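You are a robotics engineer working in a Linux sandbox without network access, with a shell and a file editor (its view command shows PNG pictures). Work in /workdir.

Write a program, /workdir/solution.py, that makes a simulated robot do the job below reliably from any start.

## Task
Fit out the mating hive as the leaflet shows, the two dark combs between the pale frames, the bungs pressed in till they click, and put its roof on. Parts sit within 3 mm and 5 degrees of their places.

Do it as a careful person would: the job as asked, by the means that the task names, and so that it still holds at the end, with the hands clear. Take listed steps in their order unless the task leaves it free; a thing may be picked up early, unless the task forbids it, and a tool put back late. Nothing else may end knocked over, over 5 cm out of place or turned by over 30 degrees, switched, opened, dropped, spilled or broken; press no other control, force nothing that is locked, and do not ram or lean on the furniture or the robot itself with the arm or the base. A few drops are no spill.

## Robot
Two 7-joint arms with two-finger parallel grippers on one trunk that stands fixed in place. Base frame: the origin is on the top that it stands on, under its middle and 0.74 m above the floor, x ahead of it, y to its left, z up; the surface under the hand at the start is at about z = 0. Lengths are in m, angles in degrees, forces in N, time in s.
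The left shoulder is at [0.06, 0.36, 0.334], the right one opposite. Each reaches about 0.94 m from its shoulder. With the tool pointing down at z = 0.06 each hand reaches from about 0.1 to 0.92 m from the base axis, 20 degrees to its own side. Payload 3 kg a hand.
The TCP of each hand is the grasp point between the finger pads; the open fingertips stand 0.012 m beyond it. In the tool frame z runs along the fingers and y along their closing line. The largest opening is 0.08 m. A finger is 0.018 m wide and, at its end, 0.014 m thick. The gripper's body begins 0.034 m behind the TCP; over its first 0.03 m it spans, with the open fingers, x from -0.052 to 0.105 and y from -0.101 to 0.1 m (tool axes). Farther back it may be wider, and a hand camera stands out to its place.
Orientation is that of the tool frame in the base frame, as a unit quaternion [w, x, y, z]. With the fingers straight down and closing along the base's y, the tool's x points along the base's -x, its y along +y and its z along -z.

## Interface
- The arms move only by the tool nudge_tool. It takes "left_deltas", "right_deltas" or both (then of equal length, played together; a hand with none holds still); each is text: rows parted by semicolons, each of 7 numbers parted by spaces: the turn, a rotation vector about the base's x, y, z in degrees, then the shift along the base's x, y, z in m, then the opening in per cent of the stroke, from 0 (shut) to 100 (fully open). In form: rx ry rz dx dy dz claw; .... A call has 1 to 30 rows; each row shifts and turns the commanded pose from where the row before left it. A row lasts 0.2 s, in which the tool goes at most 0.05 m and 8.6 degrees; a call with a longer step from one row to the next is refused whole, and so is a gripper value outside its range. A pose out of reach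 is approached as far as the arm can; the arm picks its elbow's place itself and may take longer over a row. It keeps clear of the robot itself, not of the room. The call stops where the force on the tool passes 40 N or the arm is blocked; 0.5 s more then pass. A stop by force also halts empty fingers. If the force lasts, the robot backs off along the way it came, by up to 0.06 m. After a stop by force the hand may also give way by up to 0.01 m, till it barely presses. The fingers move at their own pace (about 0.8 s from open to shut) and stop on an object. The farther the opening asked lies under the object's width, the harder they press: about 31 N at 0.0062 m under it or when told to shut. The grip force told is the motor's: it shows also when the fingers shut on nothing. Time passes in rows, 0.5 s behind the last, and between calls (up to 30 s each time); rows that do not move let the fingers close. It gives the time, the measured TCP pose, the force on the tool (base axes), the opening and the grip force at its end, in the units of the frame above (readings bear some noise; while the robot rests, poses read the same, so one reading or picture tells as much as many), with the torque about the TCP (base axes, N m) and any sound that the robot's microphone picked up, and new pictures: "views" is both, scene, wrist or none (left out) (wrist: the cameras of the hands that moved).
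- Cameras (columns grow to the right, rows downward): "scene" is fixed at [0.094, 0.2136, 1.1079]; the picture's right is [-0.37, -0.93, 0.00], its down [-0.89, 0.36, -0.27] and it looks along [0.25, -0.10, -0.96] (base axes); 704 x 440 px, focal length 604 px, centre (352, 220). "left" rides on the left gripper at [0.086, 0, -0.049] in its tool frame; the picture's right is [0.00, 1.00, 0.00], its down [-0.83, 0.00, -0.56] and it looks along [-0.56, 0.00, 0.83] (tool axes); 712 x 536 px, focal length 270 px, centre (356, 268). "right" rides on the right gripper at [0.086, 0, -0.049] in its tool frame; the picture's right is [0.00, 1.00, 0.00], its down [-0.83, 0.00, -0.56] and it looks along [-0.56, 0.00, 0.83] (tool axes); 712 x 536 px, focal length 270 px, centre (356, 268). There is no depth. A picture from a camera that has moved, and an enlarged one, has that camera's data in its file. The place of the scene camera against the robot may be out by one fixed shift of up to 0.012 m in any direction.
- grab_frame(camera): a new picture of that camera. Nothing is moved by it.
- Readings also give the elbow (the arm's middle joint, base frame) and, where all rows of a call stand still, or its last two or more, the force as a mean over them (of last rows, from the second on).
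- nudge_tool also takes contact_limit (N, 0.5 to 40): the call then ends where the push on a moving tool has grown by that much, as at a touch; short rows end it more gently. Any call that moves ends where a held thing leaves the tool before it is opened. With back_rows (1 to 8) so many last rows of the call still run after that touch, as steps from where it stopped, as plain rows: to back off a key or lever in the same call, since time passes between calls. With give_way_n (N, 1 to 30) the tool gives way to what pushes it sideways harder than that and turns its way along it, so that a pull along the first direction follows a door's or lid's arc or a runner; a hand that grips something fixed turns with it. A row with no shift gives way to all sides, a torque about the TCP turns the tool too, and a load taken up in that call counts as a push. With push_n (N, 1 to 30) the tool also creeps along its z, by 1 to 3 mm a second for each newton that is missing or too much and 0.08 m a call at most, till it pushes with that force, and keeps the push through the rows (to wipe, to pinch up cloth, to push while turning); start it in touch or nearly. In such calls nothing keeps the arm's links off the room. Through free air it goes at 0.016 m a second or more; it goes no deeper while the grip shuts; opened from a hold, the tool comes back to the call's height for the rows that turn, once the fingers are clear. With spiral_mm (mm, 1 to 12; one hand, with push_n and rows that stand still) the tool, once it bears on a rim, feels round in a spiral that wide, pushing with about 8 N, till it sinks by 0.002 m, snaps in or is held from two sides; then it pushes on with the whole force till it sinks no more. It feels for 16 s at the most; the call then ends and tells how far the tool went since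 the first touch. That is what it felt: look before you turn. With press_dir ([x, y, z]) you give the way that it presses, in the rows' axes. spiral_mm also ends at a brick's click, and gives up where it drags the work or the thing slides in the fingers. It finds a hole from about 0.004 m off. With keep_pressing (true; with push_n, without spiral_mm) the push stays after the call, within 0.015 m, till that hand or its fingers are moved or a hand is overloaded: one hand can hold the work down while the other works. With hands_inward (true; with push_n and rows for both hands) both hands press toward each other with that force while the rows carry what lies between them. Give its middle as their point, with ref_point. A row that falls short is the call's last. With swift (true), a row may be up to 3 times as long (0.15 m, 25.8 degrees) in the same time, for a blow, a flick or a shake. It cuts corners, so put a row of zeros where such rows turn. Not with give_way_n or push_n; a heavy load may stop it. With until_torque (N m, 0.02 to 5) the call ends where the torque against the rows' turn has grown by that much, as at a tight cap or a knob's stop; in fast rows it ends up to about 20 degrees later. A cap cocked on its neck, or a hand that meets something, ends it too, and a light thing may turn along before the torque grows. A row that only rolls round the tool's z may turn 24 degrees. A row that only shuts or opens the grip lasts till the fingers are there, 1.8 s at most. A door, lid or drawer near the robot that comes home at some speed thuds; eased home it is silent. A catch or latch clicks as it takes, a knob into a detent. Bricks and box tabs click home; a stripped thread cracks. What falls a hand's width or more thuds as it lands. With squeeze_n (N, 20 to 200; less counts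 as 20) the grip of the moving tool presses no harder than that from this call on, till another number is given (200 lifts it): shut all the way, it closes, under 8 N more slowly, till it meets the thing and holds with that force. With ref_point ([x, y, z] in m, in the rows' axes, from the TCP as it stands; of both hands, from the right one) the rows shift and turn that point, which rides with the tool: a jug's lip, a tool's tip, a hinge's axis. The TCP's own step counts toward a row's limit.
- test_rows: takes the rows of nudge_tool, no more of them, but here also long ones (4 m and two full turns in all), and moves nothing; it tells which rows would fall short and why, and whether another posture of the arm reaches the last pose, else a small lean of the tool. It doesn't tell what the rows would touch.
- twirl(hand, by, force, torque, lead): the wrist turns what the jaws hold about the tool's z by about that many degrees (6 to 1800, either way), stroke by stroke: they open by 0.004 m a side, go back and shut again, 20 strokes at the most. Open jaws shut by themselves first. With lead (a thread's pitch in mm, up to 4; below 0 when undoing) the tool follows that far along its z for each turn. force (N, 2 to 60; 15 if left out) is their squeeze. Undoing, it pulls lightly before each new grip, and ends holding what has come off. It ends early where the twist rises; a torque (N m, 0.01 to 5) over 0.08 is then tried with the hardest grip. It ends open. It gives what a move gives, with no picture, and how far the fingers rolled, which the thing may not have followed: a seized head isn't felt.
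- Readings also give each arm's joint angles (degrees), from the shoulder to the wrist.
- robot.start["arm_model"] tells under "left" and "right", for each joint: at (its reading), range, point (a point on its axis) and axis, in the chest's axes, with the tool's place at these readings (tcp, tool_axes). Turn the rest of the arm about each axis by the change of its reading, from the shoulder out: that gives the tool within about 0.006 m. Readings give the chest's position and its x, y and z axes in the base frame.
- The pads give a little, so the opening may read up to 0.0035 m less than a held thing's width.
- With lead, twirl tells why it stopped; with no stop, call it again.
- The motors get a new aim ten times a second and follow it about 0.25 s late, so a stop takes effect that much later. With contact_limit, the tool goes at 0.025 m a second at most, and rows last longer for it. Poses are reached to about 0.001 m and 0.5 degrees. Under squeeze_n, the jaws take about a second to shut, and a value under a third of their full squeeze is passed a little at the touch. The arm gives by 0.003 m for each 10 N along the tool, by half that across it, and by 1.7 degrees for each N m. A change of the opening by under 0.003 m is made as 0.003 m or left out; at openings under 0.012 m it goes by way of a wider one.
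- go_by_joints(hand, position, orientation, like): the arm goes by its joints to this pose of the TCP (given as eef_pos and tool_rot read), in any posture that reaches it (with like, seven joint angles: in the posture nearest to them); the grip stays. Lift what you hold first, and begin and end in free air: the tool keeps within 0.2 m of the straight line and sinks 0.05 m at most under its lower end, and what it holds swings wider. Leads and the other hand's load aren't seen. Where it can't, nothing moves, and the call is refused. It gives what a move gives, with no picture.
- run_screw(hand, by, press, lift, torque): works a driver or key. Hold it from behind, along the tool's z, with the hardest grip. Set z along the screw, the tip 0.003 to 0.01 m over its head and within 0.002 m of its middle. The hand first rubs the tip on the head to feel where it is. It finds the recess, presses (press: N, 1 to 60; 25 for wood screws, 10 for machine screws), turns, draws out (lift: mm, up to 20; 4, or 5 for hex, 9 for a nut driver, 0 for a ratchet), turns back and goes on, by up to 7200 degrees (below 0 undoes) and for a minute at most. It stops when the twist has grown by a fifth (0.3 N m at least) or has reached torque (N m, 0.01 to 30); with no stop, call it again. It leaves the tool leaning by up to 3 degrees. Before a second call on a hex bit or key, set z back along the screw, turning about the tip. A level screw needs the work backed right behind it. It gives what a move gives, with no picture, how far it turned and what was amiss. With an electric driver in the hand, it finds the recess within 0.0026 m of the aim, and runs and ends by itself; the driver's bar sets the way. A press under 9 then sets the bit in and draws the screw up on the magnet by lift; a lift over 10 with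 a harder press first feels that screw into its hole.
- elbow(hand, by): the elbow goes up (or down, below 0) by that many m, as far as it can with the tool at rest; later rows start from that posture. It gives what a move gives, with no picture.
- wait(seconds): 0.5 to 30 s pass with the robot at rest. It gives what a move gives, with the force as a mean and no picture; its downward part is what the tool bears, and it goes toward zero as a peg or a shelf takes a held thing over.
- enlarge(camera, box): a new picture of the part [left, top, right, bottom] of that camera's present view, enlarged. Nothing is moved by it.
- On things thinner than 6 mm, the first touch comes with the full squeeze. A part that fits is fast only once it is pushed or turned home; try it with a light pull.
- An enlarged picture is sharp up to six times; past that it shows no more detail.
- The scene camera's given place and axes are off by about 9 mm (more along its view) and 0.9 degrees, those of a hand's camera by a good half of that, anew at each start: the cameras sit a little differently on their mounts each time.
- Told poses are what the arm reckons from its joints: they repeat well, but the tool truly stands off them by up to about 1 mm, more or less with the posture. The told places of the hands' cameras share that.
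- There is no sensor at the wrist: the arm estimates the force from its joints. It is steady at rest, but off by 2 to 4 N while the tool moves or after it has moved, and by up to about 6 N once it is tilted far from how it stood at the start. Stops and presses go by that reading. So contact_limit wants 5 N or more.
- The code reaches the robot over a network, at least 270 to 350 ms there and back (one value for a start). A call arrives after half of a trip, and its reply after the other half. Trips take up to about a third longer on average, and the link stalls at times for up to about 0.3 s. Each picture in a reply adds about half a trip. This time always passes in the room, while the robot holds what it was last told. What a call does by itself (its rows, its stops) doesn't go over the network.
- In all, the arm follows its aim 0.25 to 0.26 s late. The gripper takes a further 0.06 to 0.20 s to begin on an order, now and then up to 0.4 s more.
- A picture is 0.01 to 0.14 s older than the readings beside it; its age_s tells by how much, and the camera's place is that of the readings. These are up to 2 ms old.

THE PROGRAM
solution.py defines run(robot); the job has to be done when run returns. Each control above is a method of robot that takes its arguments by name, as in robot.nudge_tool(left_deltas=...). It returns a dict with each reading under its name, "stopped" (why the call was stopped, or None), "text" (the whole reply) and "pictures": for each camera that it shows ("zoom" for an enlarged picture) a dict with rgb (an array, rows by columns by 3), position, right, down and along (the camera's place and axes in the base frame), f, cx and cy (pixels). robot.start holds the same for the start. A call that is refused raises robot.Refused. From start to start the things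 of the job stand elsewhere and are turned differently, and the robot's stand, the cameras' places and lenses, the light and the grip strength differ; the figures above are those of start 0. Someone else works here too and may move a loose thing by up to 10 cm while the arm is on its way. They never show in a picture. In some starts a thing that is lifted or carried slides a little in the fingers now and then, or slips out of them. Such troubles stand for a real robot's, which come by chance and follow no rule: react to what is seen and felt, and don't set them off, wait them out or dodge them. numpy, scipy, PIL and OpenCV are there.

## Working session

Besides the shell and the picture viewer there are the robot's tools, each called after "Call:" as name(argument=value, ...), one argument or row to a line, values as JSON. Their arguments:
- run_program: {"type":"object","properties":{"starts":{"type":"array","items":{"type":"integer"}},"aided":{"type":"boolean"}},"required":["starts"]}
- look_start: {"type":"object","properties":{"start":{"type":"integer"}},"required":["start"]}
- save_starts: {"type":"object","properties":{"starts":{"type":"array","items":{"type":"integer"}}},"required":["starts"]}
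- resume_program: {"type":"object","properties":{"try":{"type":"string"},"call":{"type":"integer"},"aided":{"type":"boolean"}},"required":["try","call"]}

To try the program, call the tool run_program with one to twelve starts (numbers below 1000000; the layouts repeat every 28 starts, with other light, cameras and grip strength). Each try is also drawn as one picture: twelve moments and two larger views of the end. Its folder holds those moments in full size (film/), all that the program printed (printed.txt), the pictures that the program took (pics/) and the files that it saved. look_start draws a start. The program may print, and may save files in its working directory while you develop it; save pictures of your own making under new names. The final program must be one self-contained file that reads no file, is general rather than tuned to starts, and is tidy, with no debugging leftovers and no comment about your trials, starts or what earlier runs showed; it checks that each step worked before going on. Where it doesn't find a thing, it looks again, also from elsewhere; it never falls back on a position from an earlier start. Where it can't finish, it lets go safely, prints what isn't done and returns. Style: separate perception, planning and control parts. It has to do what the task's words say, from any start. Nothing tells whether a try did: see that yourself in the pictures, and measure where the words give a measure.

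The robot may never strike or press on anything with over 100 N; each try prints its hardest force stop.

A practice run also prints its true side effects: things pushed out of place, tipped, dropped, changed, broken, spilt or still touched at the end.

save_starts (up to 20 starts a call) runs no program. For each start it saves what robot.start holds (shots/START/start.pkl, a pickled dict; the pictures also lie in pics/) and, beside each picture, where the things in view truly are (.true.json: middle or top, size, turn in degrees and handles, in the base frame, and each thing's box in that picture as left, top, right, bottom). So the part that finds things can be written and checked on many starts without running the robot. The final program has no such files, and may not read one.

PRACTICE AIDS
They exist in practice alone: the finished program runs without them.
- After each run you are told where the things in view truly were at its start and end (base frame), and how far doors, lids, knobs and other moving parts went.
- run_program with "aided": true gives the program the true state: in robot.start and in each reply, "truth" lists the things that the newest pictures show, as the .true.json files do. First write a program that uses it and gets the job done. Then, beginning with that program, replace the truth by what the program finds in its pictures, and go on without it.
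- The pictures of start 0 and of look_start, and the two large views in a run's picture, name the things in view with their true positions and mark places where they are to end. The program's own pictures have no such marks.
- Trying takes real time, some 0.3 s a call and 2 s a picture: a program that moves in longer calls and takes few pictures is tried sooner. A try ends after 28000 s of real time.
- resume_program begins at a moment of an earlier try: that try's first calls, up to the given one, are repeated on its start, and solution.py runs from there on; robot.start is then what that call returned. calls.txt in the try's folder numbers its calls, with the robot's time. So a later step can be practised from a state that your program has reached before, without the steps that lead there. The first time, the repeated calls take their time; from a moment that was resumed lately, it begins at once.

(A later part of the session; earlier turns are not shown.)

```bash
cd /workdir; cat src/a_geometry.py src/b_things.py
```

```text
"""Fit out the mating hive in the leaflet's order.

The file has five parts: geometry, the things of the job, perception, planning and control.
Poses are 4 x 4 matrices in the base frame; lengths are in m and angles in degrees.
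"""
import heapq
import itertools
from contextlib import contextmanager, suppress
from dataclasses import dataclass, field, replace
from functools import cached_property, lru_cache

import cv2
import numpy as np
from scipy.optimize import least_squares
from scipy.spatial.transform import Rotation

MM = 0.001
HANDS = ("left", "right")
X, Y, Z = np.eye(3)


class Trouble(Exception):
    """A step did not work as planned."""


class OutOfReach(Trouble):
    """An arm can't get where it was to go."""


class Slip(Trouble):
    """A thing has slipped out of a hand."""


class DeadEnd(Trouble):
    """There is no way on from the scene as it has been seen."""


# =====================================================================================
# Geometry
# =====================================================================================

def shift(x=0.0, y=0.0, z=0.0):
    pose = np.eye(4)
    pose[:3, 3] = x, y, z
    return pose


def turn(axis, degrees):
    pose = np.eye(4)
    pose[:3, :3] = Rotation.from_euler(axis, degrees, degrees=True).as_matrix()
    return pose


def about(axis, angles):
    """Rotation matrices about y or z for an array of angles in rad."""
    cos, sin, matrices = np.cos(angles), np.sin(angles), np.zeros(np.shape(angles) + (3, 3))
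    i, j, k = (2, 0, 1) if axis == "y" else (0, 1, 2)
    matrices[..., i, i], matrices[..., j, j], matrices[..., k, k] = cos, cos, 1
    matrices[..., j, i], matrices[..., i, j] = sin, -sin
    return matrices


def from_twist(twist):
    """The pose of a shift (m) and a rotation vector (rad)."""
    pose = shift(*twist[:3])
    pose[:3, :3] = Rotation.from_rotvec(twist[3:]).as_matrix()
    return pose


def from_axes(y, z):
    """The turn that has these y and z axes."""
    pose = np.eye(4)
    pose[:3, :3] = np.stack([np.cross(y, z), y, z], axis=1)
    return pose


def inverse(pose):
    result = np.eye(4)
    result[:3, :3] = pose[:3, :3].T
    result[:3, 3] = -pose[:3, :3].T @ pose[:3, 3]
    return result


def apply(pose, points):
    return np.asarray(points, float) @ pose[:3, :3].T + pose[:3, 3]


def unit(vectors):
    return vectors / np.maximum(np.linalg.norm(vectors, axis=-1, keepdims=True), 1e-12)


def rotation_between(start, end):
    """The rotation vector (degrees, base axes) that turns one pose into another."""
    return Rotation.from_matrix(end[:3, :3] @ start[:3, :3].T).as_rotvec(degrees=True)


def gap(start, end):
    """Distance and angle between two poses."""
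    return np.linalg.norm(end[:3, 3] - start[:3, 3]), np.linalg.norm(rotation_between(start, end))


def close(one, two, distance, degrees):
    return bool(np.all(np.array(gap(one, two)) < (distance, degrees)))


def blend(start, end, share):
    pose = from_twist(np.r_[0, 0, 0, np.radians(rotation_between(start, end)) * share]) @ start
    pose[:3, 3] = start[:3, 3] + share * (end[:3, 3] - start[:3, 3])
    return pose


def line(start, end, step=0.02, angle=10.0):
    """Poses along the straight way, the start left out."""
    distance, degrees = gap(start, end)
    count = max(1, int(np.ceil(max(distance / step, degrees / angle))))
    return [blend(start, end, i / count) for i in range(1, count + 1)]


def raised(pose, height):
    return shift(z=height) @ pose


def shift_between(start, end):
    return shift(*(end - start)[:3, 3])


def heading(vector):
    return np.degrees(np.arctan2(vector[1], vector[0]))


def wrap(degrees):
    return (degrees + 180.0) % 360.0 - 180.0


class Boxes:
    """A set of oriented boxes."""

    def __init__(self, centres, axes, halves):
        self.centres, self.axes, self.halves = centres, axes, halves

    @classmethod
    def of(cls, spans):
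        """From rows of x0, x1, y0, y1, z0, z1 in mm."""
        spans = np.sort(np.array(spans, float).reshape(-1, 3, 2), axis=2) * MM
        return cls(spans.mean(2), np.tile(np.eye(3), (len(spans), 1, 1)), np.ptp(spans, axis=2) / 2)

    @classmethod
    def join(cls, sets):
        sets = [cls.of([])] + list(sets)
        return cls(*(np.concatenate([getattr(s, name) for s in sets]) for name in ("centres", "axes", "halves")))

    def at(self, pose):
        return Boxes(apply(pose, self.centres), pose[:3, :3] @ self.axes, self.halves)

    def along(self, poses):
        """A copy at each of several poses."""
        poses = np.asarray(poses)
        centres = self.centres @ poses[:, :3, :3].transpose(0, 2, 1) + poses[:, None, :3, 3]
        axes = poses[:, None, :3, :3] @ self.axes
        return Boxes(centres.reshape(-1, 3), axes.reshape(-1, 3, 3), np.tile(self.halves, (len(poses), 1)))

    def corners(self):
        signs = np.array(list(itertools.product((-1, 1), repeat=3)))
        offsets = np.einsum("bij,bsj->bsi", self.axes, self.halves[:, None] * signs)
        return (self.centres[:, None] + offsets).reshape(-1, 3)

    def local(self, points):
        return ((points - self.centres[:, None]) @ self.axes).transpose(1, 0, 2)

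    def distance(self, points):
        """Signed distance from each point to the nearest box."""
        excess = np.abs(self.local(points)) - self.halves
        distances = np.linalg.norm(np.maximum(excess, 0), axis=2) + np.minimum(excess.max(2), 0)
        return distances.min(1, initial=np.inf)

    def hide(self, eye, points):
        """Which points lie behind a box as seen from the eye."""
        origin = self.local(eye[None])
        ray = self.local(points) - origin
        ray[np.abs(ray) < 1e-9] = 1e-9
        one, two = (-self.halves - origin) / ray, (self.halves - origin) / ray
        enter, leave = np.minimum(one, two).max(2), np.maximum(one, two).min(2)
        return ((enter < leave) & (enter > 0) & (enter < 1)).any(1)

    def cast(self, eye, rays):
        """How far unit rays go from the eye before they meet a box, and that box's index or -1."""
        ranges, indices = np.full(len(rays), np.inf), np.full(len(rays), -1)
        for index, (centre, axes, half) in enumerate(zip(self.centres, self.axes, self.halves)):
            toward = centre - eye
            spare = toward @ toward - half @ half
            near = np.nonzero(rays @ toward > (np.sqrt(spare) if spare > 0 else -np.inf))[0]
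            one, two = ((toward @ axes + sign * half) / (rays[near] @ axes + 1e-12) for sign in (-1, 1))
            enter, leave = np.minimum(one, two).max(1), np.maximum(one, two).min(1)
            first = (enter < leave) & (enter > 0) & (enter < ranges[near])
            ranges[near[first]], indices[near[first]] = enter[first], index
        return ranges, indices

    def grown(self, margin):
        return Boxes(self.centres, self.axes, self.halves + margin)

    def clearance(self, other, enough=0.03):
        """The gap to another set by separating axes; negative where they overlap."""
        offsets = other.centres[None] - self.centres[:, None]
        reach = [np.einsum("bij,bj->bi", np.abs(s.axes), s.halves) for s in (self, other)]
        mine, theirs = np.nonzero((np.abs(offsets) - reach[0][:, None] - reach[1][None]).max(2) < enough)
        if not len(mine):
            return enough
        a, b = self.axes[mine].transpose(0, 2, 1), other.axes[theirs].transpose(0, 2, 1)
        crossed = np.cross(a[:, :, None], b[:, None]).reshape(-1, 9, 3)
        crossed = np.where(np.linalg.norm(crossed, axis=2, keepdims=True) < 1e-6, a[:, :1], crossed)
        axes = unit(np.concatenate([a, b, crossed], axis=1))
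        apart = np.abs(axes @ offsets[mine, theirs][..., None])
        apart -= np.abs(axes @ self.axes[mine]) @ self.halves[mine][..., None]
        apart -= np.abs(axes @ other.axes[theirs]) @ other.halves[theirs][..., None]
        return min(enough, apart.max(axis=(1, 2)).min())


# =====================================================================================
# The things of the job
# =====================================================================================
# Every shape is drawn in mm as it stands in the finished hive: origin under its middle,
# x toward the hive's back, y along the hive, z up.

def both_sides(material, *span, axis):
    mirrored = list(span)
    mirrored[2 * axis:2 * axis + 2] = -span[2 * axis + 1], -span[2 * axis]
    return [(material, *span), (material, *mirrored)]


def walls(material, x, y, thickness, bottom, top):
    return (both_sides(material, x - thickness, x, -y, y, bottom, top, axis=0)
            + both_sides(material, thickness - x, x - thickness, y - thickness, y, bottom, top, axis=1))


def spread(low, high, step):
    count = max(1, int(round((high - low) / step)))
    return low + (np.arange(count) + 0.5) * (high - low) / count


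def columns(rows):
    return [np.array(column) for column in zip(*rows)]


@dataclass
class Resting:
    """One way in which a shape lies on the table, with coloured points that then show and one at its middle."""
    pose: np.ndarray
    points: np.ndarray
    normals: np.ndarray
    materials: np.ndarray
    mark: np.ndarray
    mark_material: str


@dataclass
class Skin:
    """Points spread evenly over a shape's faces, and which of them show from each of some directions."""
    points: np.ndarray
    normals: np.ndarray
    materials: np.ndarray
    exposure: np.ndarray

    def exposed(self, directions):
        return self.exposure[tuple(np.rint(3 * directions + 3).astype(int).T)]


class Shape:
    """Boxes with materials, and the points on their edges and faces that a camera can check."""

    def __init__(self, blocks, labels=(), step=5, symmetry=2):
        self.boxes = self.screens = self.bulk = Boxes.of([block[1:] for block in blocks])
        self.step, self.material, self.symmetry = step * MM, blocks[0][0], symmetry
        main = Boxes.of([block[1:] for block in blocks if block[0] == self.material]).corners()
        self.extent = main.min(0), main.max(0)
        self.paint = Boxes.of([block[1:] for block in [*blocks, *labels]]), [block[0] for block in [*blocks, *labels]]
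        self.edges, self.faces = [], []
        for index, block in enumerate(blocks):
            self._add_block(block[0], self.boxes.centres[index], self.boxes.halves[index])
        for material, *span in labels:
            self._add_label(material, Boxes.of([span]))
        self.middle = np.mean(self.extent, axis=0)

    def _free(self, points):
        return self.boxes.distance(points) > 0

    def _add_block(self, material, centre, half):
        axes = np.eye(3)
        for k in range(3):
            i, j = (k + 1) % 3, (k + 2) % 3
            for a, b in itertools.product((-1, 1), repeat=2):
                one, two = a * axes[i], b * axes[j]
                points = centre + (one + two) * half + np.outer(spread(-half[k], half[k], self.step), axes[k])
                convex = np.all([self._free(points + 1e-4 * d) for d in (one + two, one - two, two - one)], axis=0)
                self.edges += [(p, axes[k], one, two, material, True) for p in points[convex]]
            grid = np.array([u * axes[i] + v * axes[j] for u in spread(-half[i], half[i], 2 * self.step)
                             for v in spread(-half[j], half[j], 2 * self.step)])
            for normal in (axes[k], -axes[k]):
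                points = centre + normal * half + grid
                self.faces += [(p, normal, material, 4 * half[i] * half[j] / len(grid))
                               for p in points[self._free(points + 1e-4 * normal)]]

    def _add_label(self, material, label):
        centre, half, axes = label.centres[0], label.halves[0], np.eye(3)
        self.faces = [(p, n, material if label.distance(p[None])[0] < 1e-4 else m, a) for p, n, m, a in self.faces]
        for k in (0, 1):
            for side in (axes[1 - k], -axes[1 - k]):
                for along in spread(-half[k], half[k], self.step):
                    rim = unit(axes[2] + 0.01 * side)
                    self.edges.append((centre + side * half + along * axes[k], axes[k], axes[2], rim, material, True))

    def add_ring(self, material, y, z, radius, up=1, outward=1):
        """The round edge of a disc (outward 1) or of a hole (outward -1)."""
        for angle in spread(0, 2 * np.pi, 0.2):
            radial = np.array([np.cos(angle), np.sin(angle), 0])
            self.edges.append((np.array([0, y, z]) * MM + radial * radius * MM, np.cross([0, 0, 1], radial),
                               np.array([0, 0, up]), outward * radial, material, True))

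    def add_cylinder(self, material, radius, bottom, top):
        self.add_ring(material, 0, bottom, radius, up=-1)
        self.add_ring(material, 0, top, radius - 0.5)
        angles = np.linspace(0, 2 * np.pi, 25)
        radials = np.stack([np.cos(angles), np.sin(angles), 0 * angles], axis=1)
        for one, two in zip(radials, radials[1:]):
            radial, arc = unit(one + two), radius * angles[1]
            for z in spread(bottom, top, 2.5):
                self.edges.append(((radial * radius + Z * z) * MM, Z, one, two, material, False))
                self.faces.append(((radial * radius + Z * z) * MM, radial, material, 2.5 * arc * MM ** 2))
            self.faces += [((radial * radius * share + Z * z) * MM, normal, material, radius * arc / 4 * MM ** 2)
                           for share in (0.5, 0.87) for z, normal in ((top, Z), (bottom, -Z))]

    def _surround(self):
        """Points just outside the outline, each with the normals of the two faces that meet there."""
        half, axes, rows = np.ptp(self.extent, axis=0) / 2, np.eye(3), []
        for k, a, b in itertools.product(range(3), (-1, 1), (-1, 1)):
            one, two = a * axes[(k + 1) % 3], b * axes[(k + 2) % 3]
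            rows += [(self.middle + (one + two) * (half + max(4 * MM, 0.06 * half.max())) + along * axes[k], one, two)
                     for along in spread(-half[k], half[k], half.max() / 2)]
        return columns(rows)

    def _resting(self, pose, sides, focus):
        points, normals, materials, _ = columns(self.faces)
        up = pose[2, :3]
        top = (normals @ up > 0.5) & ~self.screens.hide(self.middle + 100 * up, points + MM * normals)
        outer = (np.abs(normals @ up) < 0.5) & (((points - self.middle) * normals).sum(1) > 0)
        groups = [top & (materials == material) for material in sorted(set(materials[top]))]
        groups += [outer & (materials == self.material)] * sides
        random = np.random.default_rng(0)
        chosen = np.concatenate([random.choice(np.nonzero(group)[0], 24 if self.material in materials[group] else 10)
                                 for group in groups])
        mark = np.argmin(np.linalg.norm(np.cross(points - self.middle - np.array(focus) * MM, up), axis=1) + ~top)
        return Resting(pose, points[chosen], normals[chosen], materials[chosen], points[mark], materials[mark])

    def finish(self, rests=(np.eye(4),), sides=False, focus=(0, 0, 0)):
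< truncated lines 354-355 >
...und = columns(self.edges), self._surround()
        self.rests = [self._resting(pose, sides, focus) for pose in rests]
        return self

    def resting(self, pose):
        return max(self.rests, key=lambda rest: rest.pose[2, :3] @ pose[2, :3])

    def is_at_rest(self, pose):
        """Whether a pose is one of those in which it lies at the start."""
        difference = self.resting(pose).pose[2] - pose[2]
        return np.linalg.norm(difference[:3]) < 0.04 and abs(difference[3]) < 3 * MM

    @cached_property
    def skin(self):
        *faces, areas = columns(self.faces)
        chosen = np.searchsorted(np.cumsum(areas), spread(0, areas.sum(), areas.sum() / 240))
        points, normals, materials = (column[chosen] for column in faces)
        exposure = [~self.screens.hide(self.middle + 0.35 * unit(np.array(direction)), points + MM * normals)
                    for direction in itertools.product(range(-3, 4), repeat=3)]
        return Skin(points, normals, materials, np.reshape(exposure, (7, 7, 7, -1)))


HIVE_RIM = 137
GROOVE = -42
NOTCHES = (-16, 20, 56, 92)
HOLES = (-75, 75)
IN_RACK = [shift(z=8 * MM)]


def hive_shape():
    blocks = walls("yellow", 82, 127, 6, 0, HIVE_RIM) + [("yellow", -76, 76, -121, 121, 0, 12)]
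    blocks += both_sides("liner", -68, 68, 113, 121, 12, 125, axis=1)
    blocks += both_sides("liner", 68, 76, -121, GROOVE - 3.5, 12, 125, axis=0)
    blocks += both_sides("liner", 68, 76, GROOVE + 3.5, 121, 12, 114, axis=0)
    starts = [GROOVE + 3.5] + [y + 11 for y in NOTCHES]
    for start, end in zip(starts, [y - 11 for y in NOTCHES] + [121]):
        blocks += both_sides("liner", 68, 76, start, end, 114, 125, axis=0)
    blocks += [("yellow", -117, -82, -50, 50, 6, 12)]
    blocks += both_sides("metal", -87, -82, 30.5, 38, 12, 70.5, axis=1)
    blocks += both_sides("metal", -90, -87, 23, 38, 12, 70.5, axis=1)
    return Shape(blocks, step=6, symmetry=1).finish(sides=True)


def frame_shape(label, wax):
    blocks = [("pale", -75, 75, -10, 10, 90, 100), ("liner", -55, 55, -7, 7, 0, 7), (wax, -55, 55, -3, 3, 7, 90)]
    blocks += both_sides("liner", 55, 61.5, -7, 7, 0, 90, axis=0)
    return Shape(blocks, [(label, -20, 20, -7, 7, 100, 100.1)], step=4).finish(IN_RACK)


def crown_shape():
    shape = Shape([("pine", -75, 75, -120, 120, 0, 6), ("cork", -7, 7, -35, 35, 6, 26)], step=6)
    for y in HOLES:
        shape.add_ring("pine", y, 6, 12.5, outward=-1)
        shape.faces = [face for face in shape.faces if np.hypot(face[0][0], face[0][1] - y * MM) > 14 * MM]
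    return shape.finish()


def bung_shape():
    shape = Shape([("cork", -17, 17, -17, 17, 7, 23), ("cork", -12, 12, -12, 12, 0, 7)], symmetry=12)
    shape.edges, shape.faces = [], []
    slabs = Boxes.of([(-16.6, 16.6, -4.4, 4.4, 7, 22.5), (-11.6, 11.6, -3.1, 3.1, 0, 7)])
    shape.screens = slabs.along([turn("z", angle) for angle in range(0, 180, 30)])
    shape.bulk = Boxes.of([(-15, 15, -15, 15, 7, 23)])
    shape.add_cylinder("cork", 17, 7, 23)
    shape.add_cylinder("cork", 12, 0, 7)
    return shape.finish()


def roof_shape():
    blocks = [("metal", -90, 90, -135, 135, 42, 44), ("cork", -8, 8, -45, 45, 44, 64)]
    return Shape(blocks + walls("yellow", 90, 135, 6, 0, 42), step=7).finish()


def rack_shape():
    blocks = [("brown", -60, 60, -125, 125, 0, 8)]
    for y, half in ((-100, 3.5), (-60, 4), (-20, 8), (20, 8), (60, 8), (100, 8)):
        blocks += [("brown", -60, 60, y + side * half, y + side * (half + 7), 8, 28) for side in (-1, 1)]
    return Shape(blocks, step=10, symmetry=1).finish(focus=(0, -110, 0))


def leaflet_shape():
    """A card that leans back from its foot line; only its margins are plain paper."""
    shape = Shape([("paper", -3, 0, -210, 210, 0, 315)], step=12, symmetry=1)
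    shape.faces = [face for face in shape.faces if abs(face[0][1]) > 0.19 or face[0][2] < 0.02]
    return shape.finish([turn("y", 33)])


def gate_shape():
    """It lies tilted on its knob, or flat with the knob up."""
    rests = [shift(z=1.9 * MM) @ turn("y", -75.9), shift(z=2 * MM) @ turn("y", 90)]
    blocks = [("metal", -2, 2, -30, 30, 0, 100), ("red", -21.7, -2, -9, 9, 79.7, 98.5)]
    return Shape(blocks, step=3, symmetry=1).finish(rests)


def feeder_shape():
    blocks = walls("white", 66.5, 31.5, 3, 0, 105)
    blocks += [("white", -63.5, 63.5, -28.5, 28.5, 0, 3), ("white", -6, 6, -28.5, 28.5, 85, 105)]
    shape = Shape(blocks, step=4)
    shape.bulk = Boxes.of([(-66.5, 66.5, -31.5, 31.5, 0, 105)])
    return shape.finish(sides=True)


HIVE = hive_shape()
GATE = gate_shape()
EXCLUDER = Shape([("blue", -75, 75, -3, 3, 0, 112)], step=4).finish(IN_RACK, sides=True)
FEEDER = feeder_shape()
COMB = frame_shape("red", "brown")
FOUNDATION = frame_shape("white", "yellow")
CROWN = crown_shape()
BUNG = bung_shape()
ROOF = roof_shape()
RACK = rack_shape()
LEAFLET = leaflet_shape()


PALM = Boxes.of([(-23, 23, -103, 103, -60, -34), (-33, 33, -105, 105, -125, -60), (-54, 0, -20, 20, -85, -40),
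                 (72, 114, -16, 16, -80, -36), (30, 90, -8, 8, -100, -60), (-47, 47, -47, 47, -200, -100)])


@lru_cache(64)
def finger_boxes(opening):
    inner = opening / MM / 2
    blocks = (both_sides("", -9, 9, inner, inner + 14, -5, 12, axis=1)
              + both_sides("", -10, 10, inner + 6, inner + 20, -14, -5, axis=1)
              + both_sides("", -11, 11, inner + 6, inner + 27, -34, -14, axis=1))
    return Boxes.of([block[1:] for block in blocks])


@lru_cache(64)
def hand_boxes(opening):
    """Fingers, body, camera and wrist in the tool frame."""
    return Boxes.join([finger_boxes(opening), PALM])


@dataclass(eq=False)
class Hold:
    """A place to pinch a thing, in its own frame and in mm."""
    point: tuple
    axis: np.ndarray  # the closing line
    width: float
    depth: float  # how far the fingertips reach below the point
    spare: float  # opening beyond the width on the way in
    cost: float = 0.0
    fits: bool = False  # whether the thing can be put in its seat by this hold
    tilts: tuple = (0, 15, -15, 30, -30, 38, 45)
    flips: tuple = (1, -1)


@dataclass(eq=False)
class Thing:
    name: str
    shape: Shape
    holds: list = ()
    seat: np.ndarray = None  # its place in the hive's frame
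    stops: tuple = ()  # heights over the seat (mm) just before it enters something narrow
    lays: list = ()  # the ways in which it can be set on the bare table
    pads: list = ()  # points (mm) over which the fingertips can press to slide it on the table
    finger_floor: float = 0.0  # the height in the hive (mm) under which there is no room for the fingers beside it
    standoff: float = 0.0  # how far (mm) it keeps off the hive's front wall down to its first stop
    pose: np.ndarray = None  # None while it is in a hand or isn't found
    lost_at: np.ndarray = None  # the point where it was when it went missing
    clicked: bool = False

    @property
    def boxes(self):
        return self.shape.boxes.at(self.pose)

    @property
    def middle(self):
        return apply(self.pose, self.shape.middle)

    @property
    def upright(self):
        return self.pose is not None and self.pose[2, 2] > 0.95

    @property
    def may_sink(self):
        """Whether it can fall to the bottom of the hive, where no hand can get at it."""
        return self.shape in (GATE, EXCLUDER, FEEDER, COMB, FOUNDATION)

    def lose(self):
        """Note that it isn't seen where it was. The hive keeps its place until it is seen elsewhere."""
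        if self.pose is not None:
            self.lost_at, self.pose = self.middle, self.pose if self.shape is HIVE else None

    @contextmanager
    def imagined_at(self, pose):
        present, self.pose = self.pose, pose
        try:
            yield
        finally:
            self.pose = present


def seat_at(x, y, z):
    return shift(x * MM, y * MM, z * MM)


def gate():
    holds = [Hold((-14, 0, 89), Y, 18, 7.5, 22, fits=True, tilts=(0, -5, -10, -15), flips=(1,))]
    holds += [Hold((0, 0, z), Y, 60, 12, spare, abs(z - 50) / 30 + (20 - spare) / 8)
              for z in (50, 35, 65, 20) for spare in (20, 10)]
    holds += [Hold((0, y, z), X, 4, 5, 16, 1) for y, z in ((-20, 30), (20, 30), (0, 10))]
    return Thing("gate", GATE, holds, seat_at(-84.2, 0, 12), (66,), [rest.pose for rest in GATE.rests],
                 [(0, 0, z) for z in (50, 70, 30)], standoff=7)


def excluder():
    holds = [Hold((x, 0, 102), Y, 6, depth, 14, (10 - depth) / 8 + abs(x) / 20, True)
             for x in (0, -45, 45) for depth in (10, 6)]
    holds += [Hold((x, 0, z), Y, 6, 6, 14, 1) for x, z in itertools.product((-65, 0, 65), (10, 56, 102))]
    return Thing("excluder", EXCLUDER, holds, seat_at(0, GROOVE, 12), (131,))


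def feeder():
    holds = [Hold((0, 0, 100), X, 12, depth, 20, (15 - depth) / 8, True) for depth in (15, 11)]
    holds += [Hold((x, 0, 100), Y, 63, depth, 16, 1 + abs(x) / 30 + (17 - depth) / 5)
              for x in (0, -30, 30) for depth in (17, 6)]
    holds += [Hold((x, 0, z), Y, 63, 10, 16, 3) for x, z in ((-58, 85), (58, 85), (-58, 20), (58, 20), (0, 8))]
    holds += [Hold((x, y, 100), axis, 3, 10, 16, 3)
              for x, y, axis in ((-65, 0, X), (65, 0, X), (-20, -30, Y), (-20, 30, Y), (20, -30, Y), (20, 30, Y))]
    return Thing("feeder", FEEDER, holds, seat_at(0, -79, 12), (131,), [np.eye(4)])


def frame(name, shape, notch):
    holds = [Hold((x, 0, 95), Y, 20, depth, spare, cost + abs(x) / 20, True)
             for x in (0, -35, 35) for depth, spare, cost in ((7, 6, 0), (2, 4, 3))]
    holds += [Hold((x, 0, 95), Z, 10, 8, 14) for x in (-73.5, 73.5)]
    holds += [Hold((x, y, 95), Z, 10, 2.7, 14, 2) for x in (-40, 0, 40) for y in (-7, 7)]
    holds += [Hold((x, 0, z), Y, 14, 5, 10, 1) for x, z in ((-58, 45), (58, 45), (-58, 10), (58, 10), (0, 4))]
    lays = [shift(z=10 * MM) @ turn("x", angle) for angle in (90, -90)]
    pads = [(0, 0, 95), (-58, 0, 45), (58, 0, 45), (0, 0, 4)]
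    return Thing(name, shape, holds, seat_at(0, notch, 24), (123, 28), lays, pads, 126 if shape is FOUNDATION else 0)


def crown_board():
    pads = [(0, 0, 16)] + [(x, y, 3) for x in (-45, 45) for y in (0, -85, 85)]
    return Thing("crown board", CROWN, [Hold((0, 0, 16), X, 14, 7, 24, fits=True)], seat_at(0, 0, 125), (22,),
                 [np.eye(4)], pads)


def bung(name, hole):
    holds = [Hold((0, 0, 15), turn("z", angle)[:3, 0], 34, 5.5, 16, fits=True) for angle in range(0, 180, 30)]
    holds += [Hold((0, 0, 11.5), Z, 23, 5, 16, 1)]
    return Thing(name, BUNG, holds, seat_at(0, hole, 124), (25,), [np.eye(4)])


def roof():
    holds = [Hold((0, 0, 54), X, 16, 7, 24, fits=True)] + [Hold((x, 0, 10), X, 6, 12, 20, 2) for x in (-87, 87)]
    return Thing("roof", ROOF, holds, seat_at(0, 0, 121), (40,), [np.eye(4)], [(0, 0, 54)])


def job_parts():
    """The parts in the leaflet's order."""
    return [gate(), excluder(), feeder(), frame("first comb", COMB, NOTCHES[1]), frame("second comb", COMB, NOTCHES[2]),
            frame("first pale frame", FOUNDATION, NOTCHES[0]), frame("second pale frame", FOUNDATION, NOTCHES[3]),
            crown_board(), bung("first bung", HOLES[0]), bung("second bung", HOLES[1]), roof()]


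class Scene:
    """Where the things are, as far as they have been seen."""

    TABLE = Boxes.of([(-400, 1400, -1400, 1400, -100, 0)])
    POST = Boxes.join([Boxes.of([(-100, 60, -55, 55, 0, 80), (-100, 90, -30, 30, 80, 130)]),
                       Boxes.of([(-25, 25, -22, 22, 0, 1000)]).at(shift(-0.005, 0, 0.12) @ turn("y", -10))])
    FEET = Boxes.of([(-100, 135, y - 60, y + 60, 0, 140) for y in (-360, 360)]
                    + [(-100, 90, y - 95, y + 95, 0, 50) for y in (-360, 360)])
    UNSEEN = Boxes.of([(150, 900, -800, 800, 0, 170), (620, 900, -800, 800, 0, 270)])
    WALLS = Boxes.of([(-900, 900, -1100, -880, 0, 1200), (500, 700, -1000, 1000, 0, 250)])

    def __init__(self):
        self.hive, self.rack, self.leaflet = Thing("hive", HIVE), Thing("rack", RACK), Thing("leaflet", LEAFLET)
        self.parts = job_parts()
        self.gate, self.excluder, self.feeder, *frames, self.crown, first_bung, second_bung, self.roof = self.parts
        self.things = [self.hive, self.leaflet, self.roof, self.excluder, *frames, self.rack, self.crown, self.feeder,
                       first_bung, second_bung, self.gate]  # the plainest first, since they hide the others
        self.fitted = []
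        self.centre = None  # where the hive stood at first, in the middle of the table

    def work_area(self):
        return (0.08, self.centre[1] - 0.68), (self.centre[0] + 0.47, self.centre[1] + 0.68)

    def set_pose(self, thing, pose):
        """Nothing reaches into the table, and the hive takes the parts in it along."""
        if pose is None:
            return thing.lose()
        pose = raised(pose, -min(thing.shape.screens.at(pose).corners()[:, 2].min(), 0))
        for part in self.fitted if thing is self.hive else ():
            part.pose = pose @ part.seat
        thing.pose = pose

    def known(self, without=()):
        return [thing for thing in self.things if thing.pose is not None and thing not in without]

    def obstacles(self, without=(), table=True):
        walls = self.WALLS.at(shift(0.35, 0.2) if self.centre is None else shift(*self.centre))
        fixed = [self.POST, self.FEET, walls] + [self.TABLE] * table + [self.UNSEEN] * (self.leaflet.pose is None)
        return Boxes.join(fixed + [thing.boxes for thing in self.known(without)])

    def screens(self, without=()):
        """What can hide a thing from a camera."""
        return Boxes.join(thing.shape.bulk.at(thing.pose) for thing in self.known(without))

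    def paint(self, without=()):
        """The boxes of the table and of the things whose colours are known, and their materials."""
        things = self.known([*without, self.leaflet])
        table = Boxes.of([(-70, self.centre[0] / MM + 500, -690, 690, -100, 0)]).at(shift(y=self.centre[1]))
        return (Boxes.join([table] + [thing.shape.paint[0].at(thing.pose) for thing in things]),
                ["table"] + [material for thing in things for material in thing.shape.paint[1]])

    def pits(self, load):
        """The spaces over the things into which a load must not fall."""
        things = [self.hive] * load.may_sink + [self.rack, self.feeder] * (load is self.gate)
        spans = [(thing.pose, thing.shape.extent[1] / MM + 25) for thing in things if thing.upright]
        return [Boxes.of([(-x, x, -y, y, 0, 2000)]).at(pose) for pose, (x, y, _) in spans]

    def count_fitted(self, part):
        part.pose = self.hive.pose @ part.seat
        self.fitted.append(part)

    def seats(self, part, hive=None):
        """The poses, all alike by its symmetry, in which a part sits in the hive."""
        seat = (self.hive.pose if hive is None else hive) @ part.seat
        return [seat @ turn("z", angle) for angle in range(0, 360, 360 // part.shape.symmetry)]
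```

```bash
cd /workdir; cat src/c_vision.py
```

```text
# =====================================================================================
# Perception
# =====================================================================================

# Mean and spread of each material's colour: log red / green, log blue / green and log
# brightness, all taken against the table's colour. Metal has a second, brown tone where it mirrors the room.
COLOURS = {
    "table": ((0.0, 0.0, -0.15), (0.03, 0.035, 0.4)),
    "yellow": ((0.42, -0.85, -0.25), (0.06, 0.2, 0.35)),
    "liner": ((0.38, -0.25, -0.3), (0.07, 0.17, 0.4)),
    "pale": ((0.26, -0.05, 0.1), (0.04, 0.07, 0.45)),
    "pine": ((0.33, -0.06, 0.15), (0.03, 0.04, 0.25)),
    "cork": ((0.39, -0.19, -0.2), (0.045, 0.055, 0.35)),
    "brown": ((0.45, -0.22, -0.8), (0.08, 0.15, 0.45)),
    "red": ((0.85, 0.0, -0.3), (0.14, 0.06, 0.45)),
    "blue": ((-0.22, 0.55, -0.4), (0.15, 0.11, 0.45)),
    "white": ((0.145, 0.14, 0.2), (0.028, 0.035, 0.45)),
    "metal": ((0.14, 0.17, 0.1), (0.03, 0.045, 0.45), (0.24, 0.0, -0.3), (0.045, 0.085, 0.2)),
    "paper": ((0.17, 0.14, 0.35), (0.028, 0.035, 0.3)),
}


def sample(image, pixels):
    """Bilinear values at pixel places of any array shape."""
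    flat = pixels.reshape(-1, 2).astype(np.float32)
    rows = np.resize(flat, (len(flat) // 1024 + 1, 1024, 2))
    values = cv2.remap(image, rows, None, cv2.INTER_LINEAR, borderMode=cv2.BORDER_REPLICATE)
    return values.reshape((-1,) + image.shape[2:])[:len(flat)].reshape(pixels.shape[:-1] + image.shape[2:])


def log_colours(rgb):
    logs = np.log(rgb + 4.0)
    return np.stack([logs[..., 0] - logs[..., 1], logs[..., 2] - logs[..., 1], np.log(rgb.mean(-1) + 4.0)], axis=-1)


def camera_pose(picture):
    pose = shift(*picture["position"])
    axes = np.stack([picture["right"], picture["down"], picture["along"]], axis=1)
    pose[:3, :3] = Rotation.from_matrix(axes).as_matrix()
    return pose


class Camera:
    """What is learnt about one hand's camera: its offset on the mount and its colour cast."""

    def __init__(self):
        self.offset = np.zeros(6)
        self.table_colour = None


class View:
    """One picture with its camera's place."""

    def __init__(self, picture, camera, screens):
        self.camera, self.screens = camera, screens
        self.image = cv2.GaussianBlur(picture["rgb"].astype(np.float32), (0, 0), 0.7)
        self.size = np.array(self.image.shape[1::-1])
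        self.focal = picture["f"]
        self.centre = np.array([picture["cx"], picture["cy"]]) - 0.5
        self.told = camera_pose(picture)
        colours = log_colours(self.image)
        self.colours = (colours - self._table_colour(colours[::4, ::4].reshape(-1, 3))).astype(np.float16)
        self.maps = {}

    def _table_colour(self, colours):
        if self.camera.table_colour is None:
            red, blue = colours[:, 0], colours[:, 1]
            greenness = -(red + blue) * (np.abs(red - blue) < 0.35) * (red < 0.05)
            self.camera.table_colour = np.median(colours[greenness >= np.percentile(greenness, 80)], axis=0)
        table = colours[np.linalg.norm((colours - self.camera.table_colour)[:, :2], axis=1) < 0.06]
        if len(table) > 0.08 * len(colours):
            self.camera.table_colour = np.median(table, axis=0)
        return self.camera.table_colour

    @property
    def pose(self):
        return self.told @ from_twist(self.camera.offset)

    @property
    def eye(self):
        return self.pose[:3, 3]

    def project(self, points, pose=None):
        local = apply(inverse(self.pose if pose is None else pose), points)
        return local[..., :2] / np.maximum(local[..., 2:], 1e-3) * self.focal + self.centre

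    def within(self, pixels, margin=3):
        return ((pixels > margin) & (pixels < self.size - 1 - margin)).all(-1)

    def cast(self, screens):
        """Maps, of every third pixel, of the range to the screens or the robot and of the box that is met."""
        grid = np.stack(np.meshgrid(*(np.arange(0, size, 3) for size in self.size)), axis=-1)
        rays = unit(np.dstack([(grid - self.centre) / self.focal, np.ones(grid.shape[:2])]) @ self.pose[:3, :3].T)
        maps = Boxes.join([screens, self.screens]).cast(self.eye, rays.reshape(-1, 3))
        return [values.reshape(grid.shape[:2]) for values in maps]

    def cells(self, pixels):
        """The indices of pixels in such maps."""
        index = np.rint(np.clip(pixels, 0, self.size - 3) / 3).astype(int)
        return index[..., 1], index[..., 0]

    def lead(self, points, pixels, ranges):
        """How far points lie before what a map of ranges shows; below 0 they are hidden."""
        lead = ranges[self.cells(pixels)] - np.linalg.norm(points - self.eye, axis=-1)
        return np.where(self.within(pixels), lead, -1.0)

    def likeness(self, material):
        """A map from 0 to 255 of how well each pixel suits a material."""
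        if material not in self.maps:
            tones = np.array(COLOURS[material], np.float32).reshape(-1, 2, 3)
            squares = np.min([(((self.colours - mean) / deviation) ** 2).sum(-1) for mean, deviation in tones], axis=0)
            self.maps[material] = np.rint(255 / (1 + (squares / 7) ** 3)).astype(np.uint8)
        return self.maps[material]

    def suits(self, pixels, materials):
        """The likeness, from 0 to 1, at pixels; the first axis runs along the materials."""
        result = np.zeros(pixels.shape[:-1], np.float32)
        for material in set(materials):
            result[materials == material] = sample(self.likeness(material), pixels[materials == material])
        return result / 255


@dataclass
class Traces:
    """A model's visible edge points in one view, and the picture's edge strength across each."""
    view: View
    points: np.ndarray
    pixels: np.ndarray
    normals: np.ndarray
    slopes: np.ndarray
    strength: np.ndarray
    gradient: np.ndarray
    reach: int

    STEP = 0.5

    def peaks(self, expected, window):
        """For each point the offset of the best edge near the expected offset, and its strength."""
        offsets = np.arange(-self.reach, self.reach + 1) * self.STEP
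        g = self.gradient
        summit = np.zeros(g.shape, bool)
        summit[:, 1:-1] = (g[:, 1:-1] > g[:, :-2]) & (g[:, 1:-1] >= g[:, 2:])
        merit = summit * self.strength * np.exp(-0.5 * ((offsets - expected[:, None]) / window) ** 2)
        rows, best = np.arange(len(g)), np.clip(merit.argmax(1), 1, g.shape[1] - 2)
        before, here, after = g[rows, best - 1], g[rows, best], g[rows, best + 1]
        refined = np.clip(0.5 * (before - after) / np.minimum(before - 2 * here + after, -1e-6), -1, 1)
        return offsets[best] + refined * self.STEP, (summit * self.strength)[rows, best]


def trace(view, shape, pose, screens, reach):
    """Read the picture across the shape's visible edges, reach m to either side."""
    points, tangents, one, two, materials, creases = shape.edges
    rotation, eye = pose[:3, :3], view.eye
    world, one, two = apply(pose, points), one @ rotation.T, two @ rotation.T
    sight = unit(eye - world)
    facing = np.stack([(one * sight).sum(1), (two * sight).sum(1)], axis=1)
    outline = (facing > 0).sum(1) == 1
    keep = np.where(creases, facing.max(1) > 0.03, outline) & view.within(view.project(world))
    keep &= np.abs((tangents @ rotation.T * sight).sum(1)) < 0.985
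    blockers = Boxes.join([shape.screens.at(pose), view.screens, screens])
    keep[keep] = ~blockers.hide(eye, (world + (one + two) * 0.3 * MM + sight * 1.5 * MM)[keep])
    if keep.sum() < 6:
        return None
    world, outward = world[keep], (one + two)[keep]
    pixels = view.project(world)
    along = unit(view.project(world + tangents[keep] @ rotation.T * 1e-4) - pixels)
    normals = along[:, ::-1] * [-1, 1]
    flat = np.abs((one * two).sum(1))[keep] > 0.999
    outward = np.where(flat[:, None], unit(two - one)[keep], outward)
    normals *= np.sign(((view.project(world + outward * 1e-4) - pixels) * normals).sum(1, keepdims=True) + 1e-12)
    slopes = np.stack([((view.project(world + 1e-4 * d) - pixels) * normals).sum(1) / 1e-4 for d in np.eye(3)], axis=1)
    count = int(np.clip(reach * np.median(np.linalg.norm(slopes, axis=1)), 4, 70) / Traces.STEP)
    across = pixels[:, None] + np.arange(-count - 2, count + 3)[:, None] * Traces.STEP * normals[:, None]
    profile = np.mean([sample(view.image, across + side * along[:, None]) for side in (-2.0, 0.0, 2.0)], axis=0)
    gradient = np.linalg.norm(profile[:, 4:] - profile[:, :-4], axis=2)
    inside = view.suits(across[:, 2:-2] - 2.0 * normals[:, None], materials[keep])
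    strength = gradient ** 2 / (gradient ** 2 + 14.0 ** 2) * (0.5 + 0.5 * inside) * view.within(across[:, 2:-2], 1)
    return Traces(view, points[keep], pixels, normals, slopes, strength, gradient, count)


@dataclass
class Fit:
    pose: np.ndarray
    support: float = 0.0
    count: int = 0
    matches: list = field(default_factory=list)
    colour: float = 0.0

    @property
    def quality(self):
        return self.support * self.colour * self.count / (self.count + 8)

    @property
    def clear(self):
        return self.count >= 20 and self.support > 0.55

    @property
    def sure(self):
        return self.support > 0.65 and self.quality > 0.33

    @property
    def sharp(self):
        """Whether the edges alone settle it, whatever colour a shiny face mirrors."""
        return self.support > 0.8 and self.count >= 30

    @property
    def evidence(self):
        """Of rival poses for one shape, the one that explains more edges is the better."""
        return (self.support - 0.5) * self.count

    def rank(self):
        return self.sure, self.evidence * self.colour


def search_twist(traces, jacobians, sigma):
    """The twist within about two sigma that lays the model's edges on the strongest picture edges."""
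    random = np.random.default_rng(0)
    best, width = np.zeros(6), 1.0
    for _ in range(5):
        trials = best + width * sigma * random.standard_normal((500, 6))
        trials[0] = best
        scores = -0.01 * ((trials / sigma) ** 2).sum(1) * sum(len(j) for j in jacobians) / 6
        for t, jacobian in zip(traces, jacobians):
            blur = max(0.5, 0.15 * width * np.median(np.linalg.norm(jacobian * sigma, axis=1)) / t.STEP)
            strength = cv2.GaussianBlur(t.strength, (2 * int(3 * blur) + 1, 1), blur)
            index = np.clip(np.rint(trials @ jacobian.T / t.STEP).astype(int) + t.reach, 0, 2 * t.reach)
            scores += strength[np.arange(len(strength)), index].sum(1)
        best, width = trials[scores.argmax()], width * 0.5
    return best


def fit_edges(shape, pose, views, screens, frame, sigma, search=True):
    """Refine a pose. It may shift along and turn about the axes of frame by sigma (mm and degrees)."""
    sigma = np.maximum(np.r_[np.array(sigma[:3]) * MM, np.radians(sigma[3:])], 1e-6)
    radius = np.linalg.norm(apply(pose, shape.boxes.corners()) - frame[:3, 3], axis=1).max()
    reach = 2.5 * (sigma[:3].max() + 0.6 * radius * sigma[3:].max())
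    total, result = np.zeros(6), Fit(pose)
    for stage in range(0 if search else 1, 3):
        moved = frame @ from_twist(total) @ inverse(frame) @ pose
        traces = [t for t in (trace(v, shape, moved, screens, 3 * MM if stage else reach) for v in views) if t]
        if not traces:
            return Fit(moved)
        levers = [apply(moved, t.points) - apply(frame, total[:3]) for t in traces]
        jacobians = [np.hstack([t.slopes @ frame[:3, :3], np.cross(lever, t.slopes) @ frame[:3, :3]])
                     for t, lever in zip(traces, levers)]
        twist = np.zeros(6) if stage else search_twist(traces, jacobians, sigma)
        jacobian = np.vstack(jacobians)
        for window in (2.5, 1.5, 1.0):
            peaks = [t.peaks(j @ twist, window) for t, j in zip(traces, jacobians)]
            offsets, strength = (np.concatenate(column) for column in zip(*peaks))
            for _ in range(3):
                weight = strength / (1 + ((offsets - jacobian @ twist) / (0.6 * window)) ** 2) ** 2 / 2.0
                information = jacobian.T @ (jacobian * weight[:, None]) + np.diag(sigma ** -2.0)
                twist = np.linalg.solve(information, jacobian.T @ (weight * offsets) - total / sigma ** 2)
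        total = total + twist
        found = (np.abs(offsets - jacobian @ twist) < 1.3) * np.minimum(strength / 0.35, 1)
        matches = [(t.view, t.points, t.pixels + offset[:, None] * t.normals, t.normals, power)
                   for t, (offset, power) in zip(traces, peaks)]
        result = Fit(frame @ from_twist(total) @ inverse(frame) @ pose, found.mean(), len(found), matches)
    return result


def upright_frame(shape, pose):
    return shift(*apply(pose, shape.middle))


def adjust(fits, hive_pose):
    """The camera's offset and the hive's pose on the table that explain the edges matched in several views."""
    scales = np.r_[[5 * MM] * 3, [0.01] * 3, 0.05, 0.05, 0.7 * MM, 0.1, np.tile([0.5 * MM] * 3 + [0.0015] * 3, len(fits))]

    def unpack(values):
        values = values * scales
        pose = shift(*hive_pose[:2, 3]) @ from_twist(np.r_[values[6:9], 0, 0, values[9]])
        return values[:6], pose @ turn("z", heading(hive_pose[:, 0])), values[10:].reshape(-1, 6)

    def residuals(values):
        offset, pose, arm_errors = unpack(values)
        rows = [values]
        for fit, arm_error in zip(fits, arm_errors):
            for view, points, pixels, normals, strength in fit.matches:
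                inliers = np.abs(((view.project(apply(fit.pose, points)) - pixels) * normals).sum(1)) < 1.0
                seen = view.project(apply(pose, points), view.told @ from_twist(arm_error) @ from_twist(offset))
                rows.append(((seen - pixels) * normals).sum(1) * inliers * np.sqrt(strength))
        return np.concatenate(rows)

    return unpack(least_squares(residuals, np.zeros(len(scales)), method="lm").x)[:2]


def calibrate(camera, views, hive_pose):
    """Find a camera's offset on its mount, and the hive's pose, from several views of the hive."""
    hive_pose = shift(*hive_pose[:2, 3]) @ turn("z", heading(hive_pose[:, 0]))
    for heights, sigma in (((-9, 0, 9), (7, 7, 4, 0.6, 0.6, 1)), ((-4, 0, 4), (4, 4, 3, 0.4, 0.4, 0.6)),
                           ((0,), (1.5, 1.5, 1.5, 0.3, 0.3, 0.3))):
        firsts = [raised(hive_pose, height * MM) for height in heights]
        fits = [max((fit_edges(HIVE, pose, [view], Boxes.of([]), upright_frame(HIVE, pose), sigma) for pose in firsts),
                    key=lambda fit: fit.support) for view in views]
        least = max(0.45, sorted(fit.support for fit in fits)[-3:][0] - 0.12)
        fits = [fit for fit in fits if fit.support > least]
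        if len(fits) < 3:
            raise Trouble("the hive's edges are not clear enough to align the camera")
        camera.offset, hive_pose = adjust(fits, hive_pose)
    return hive_pose
```

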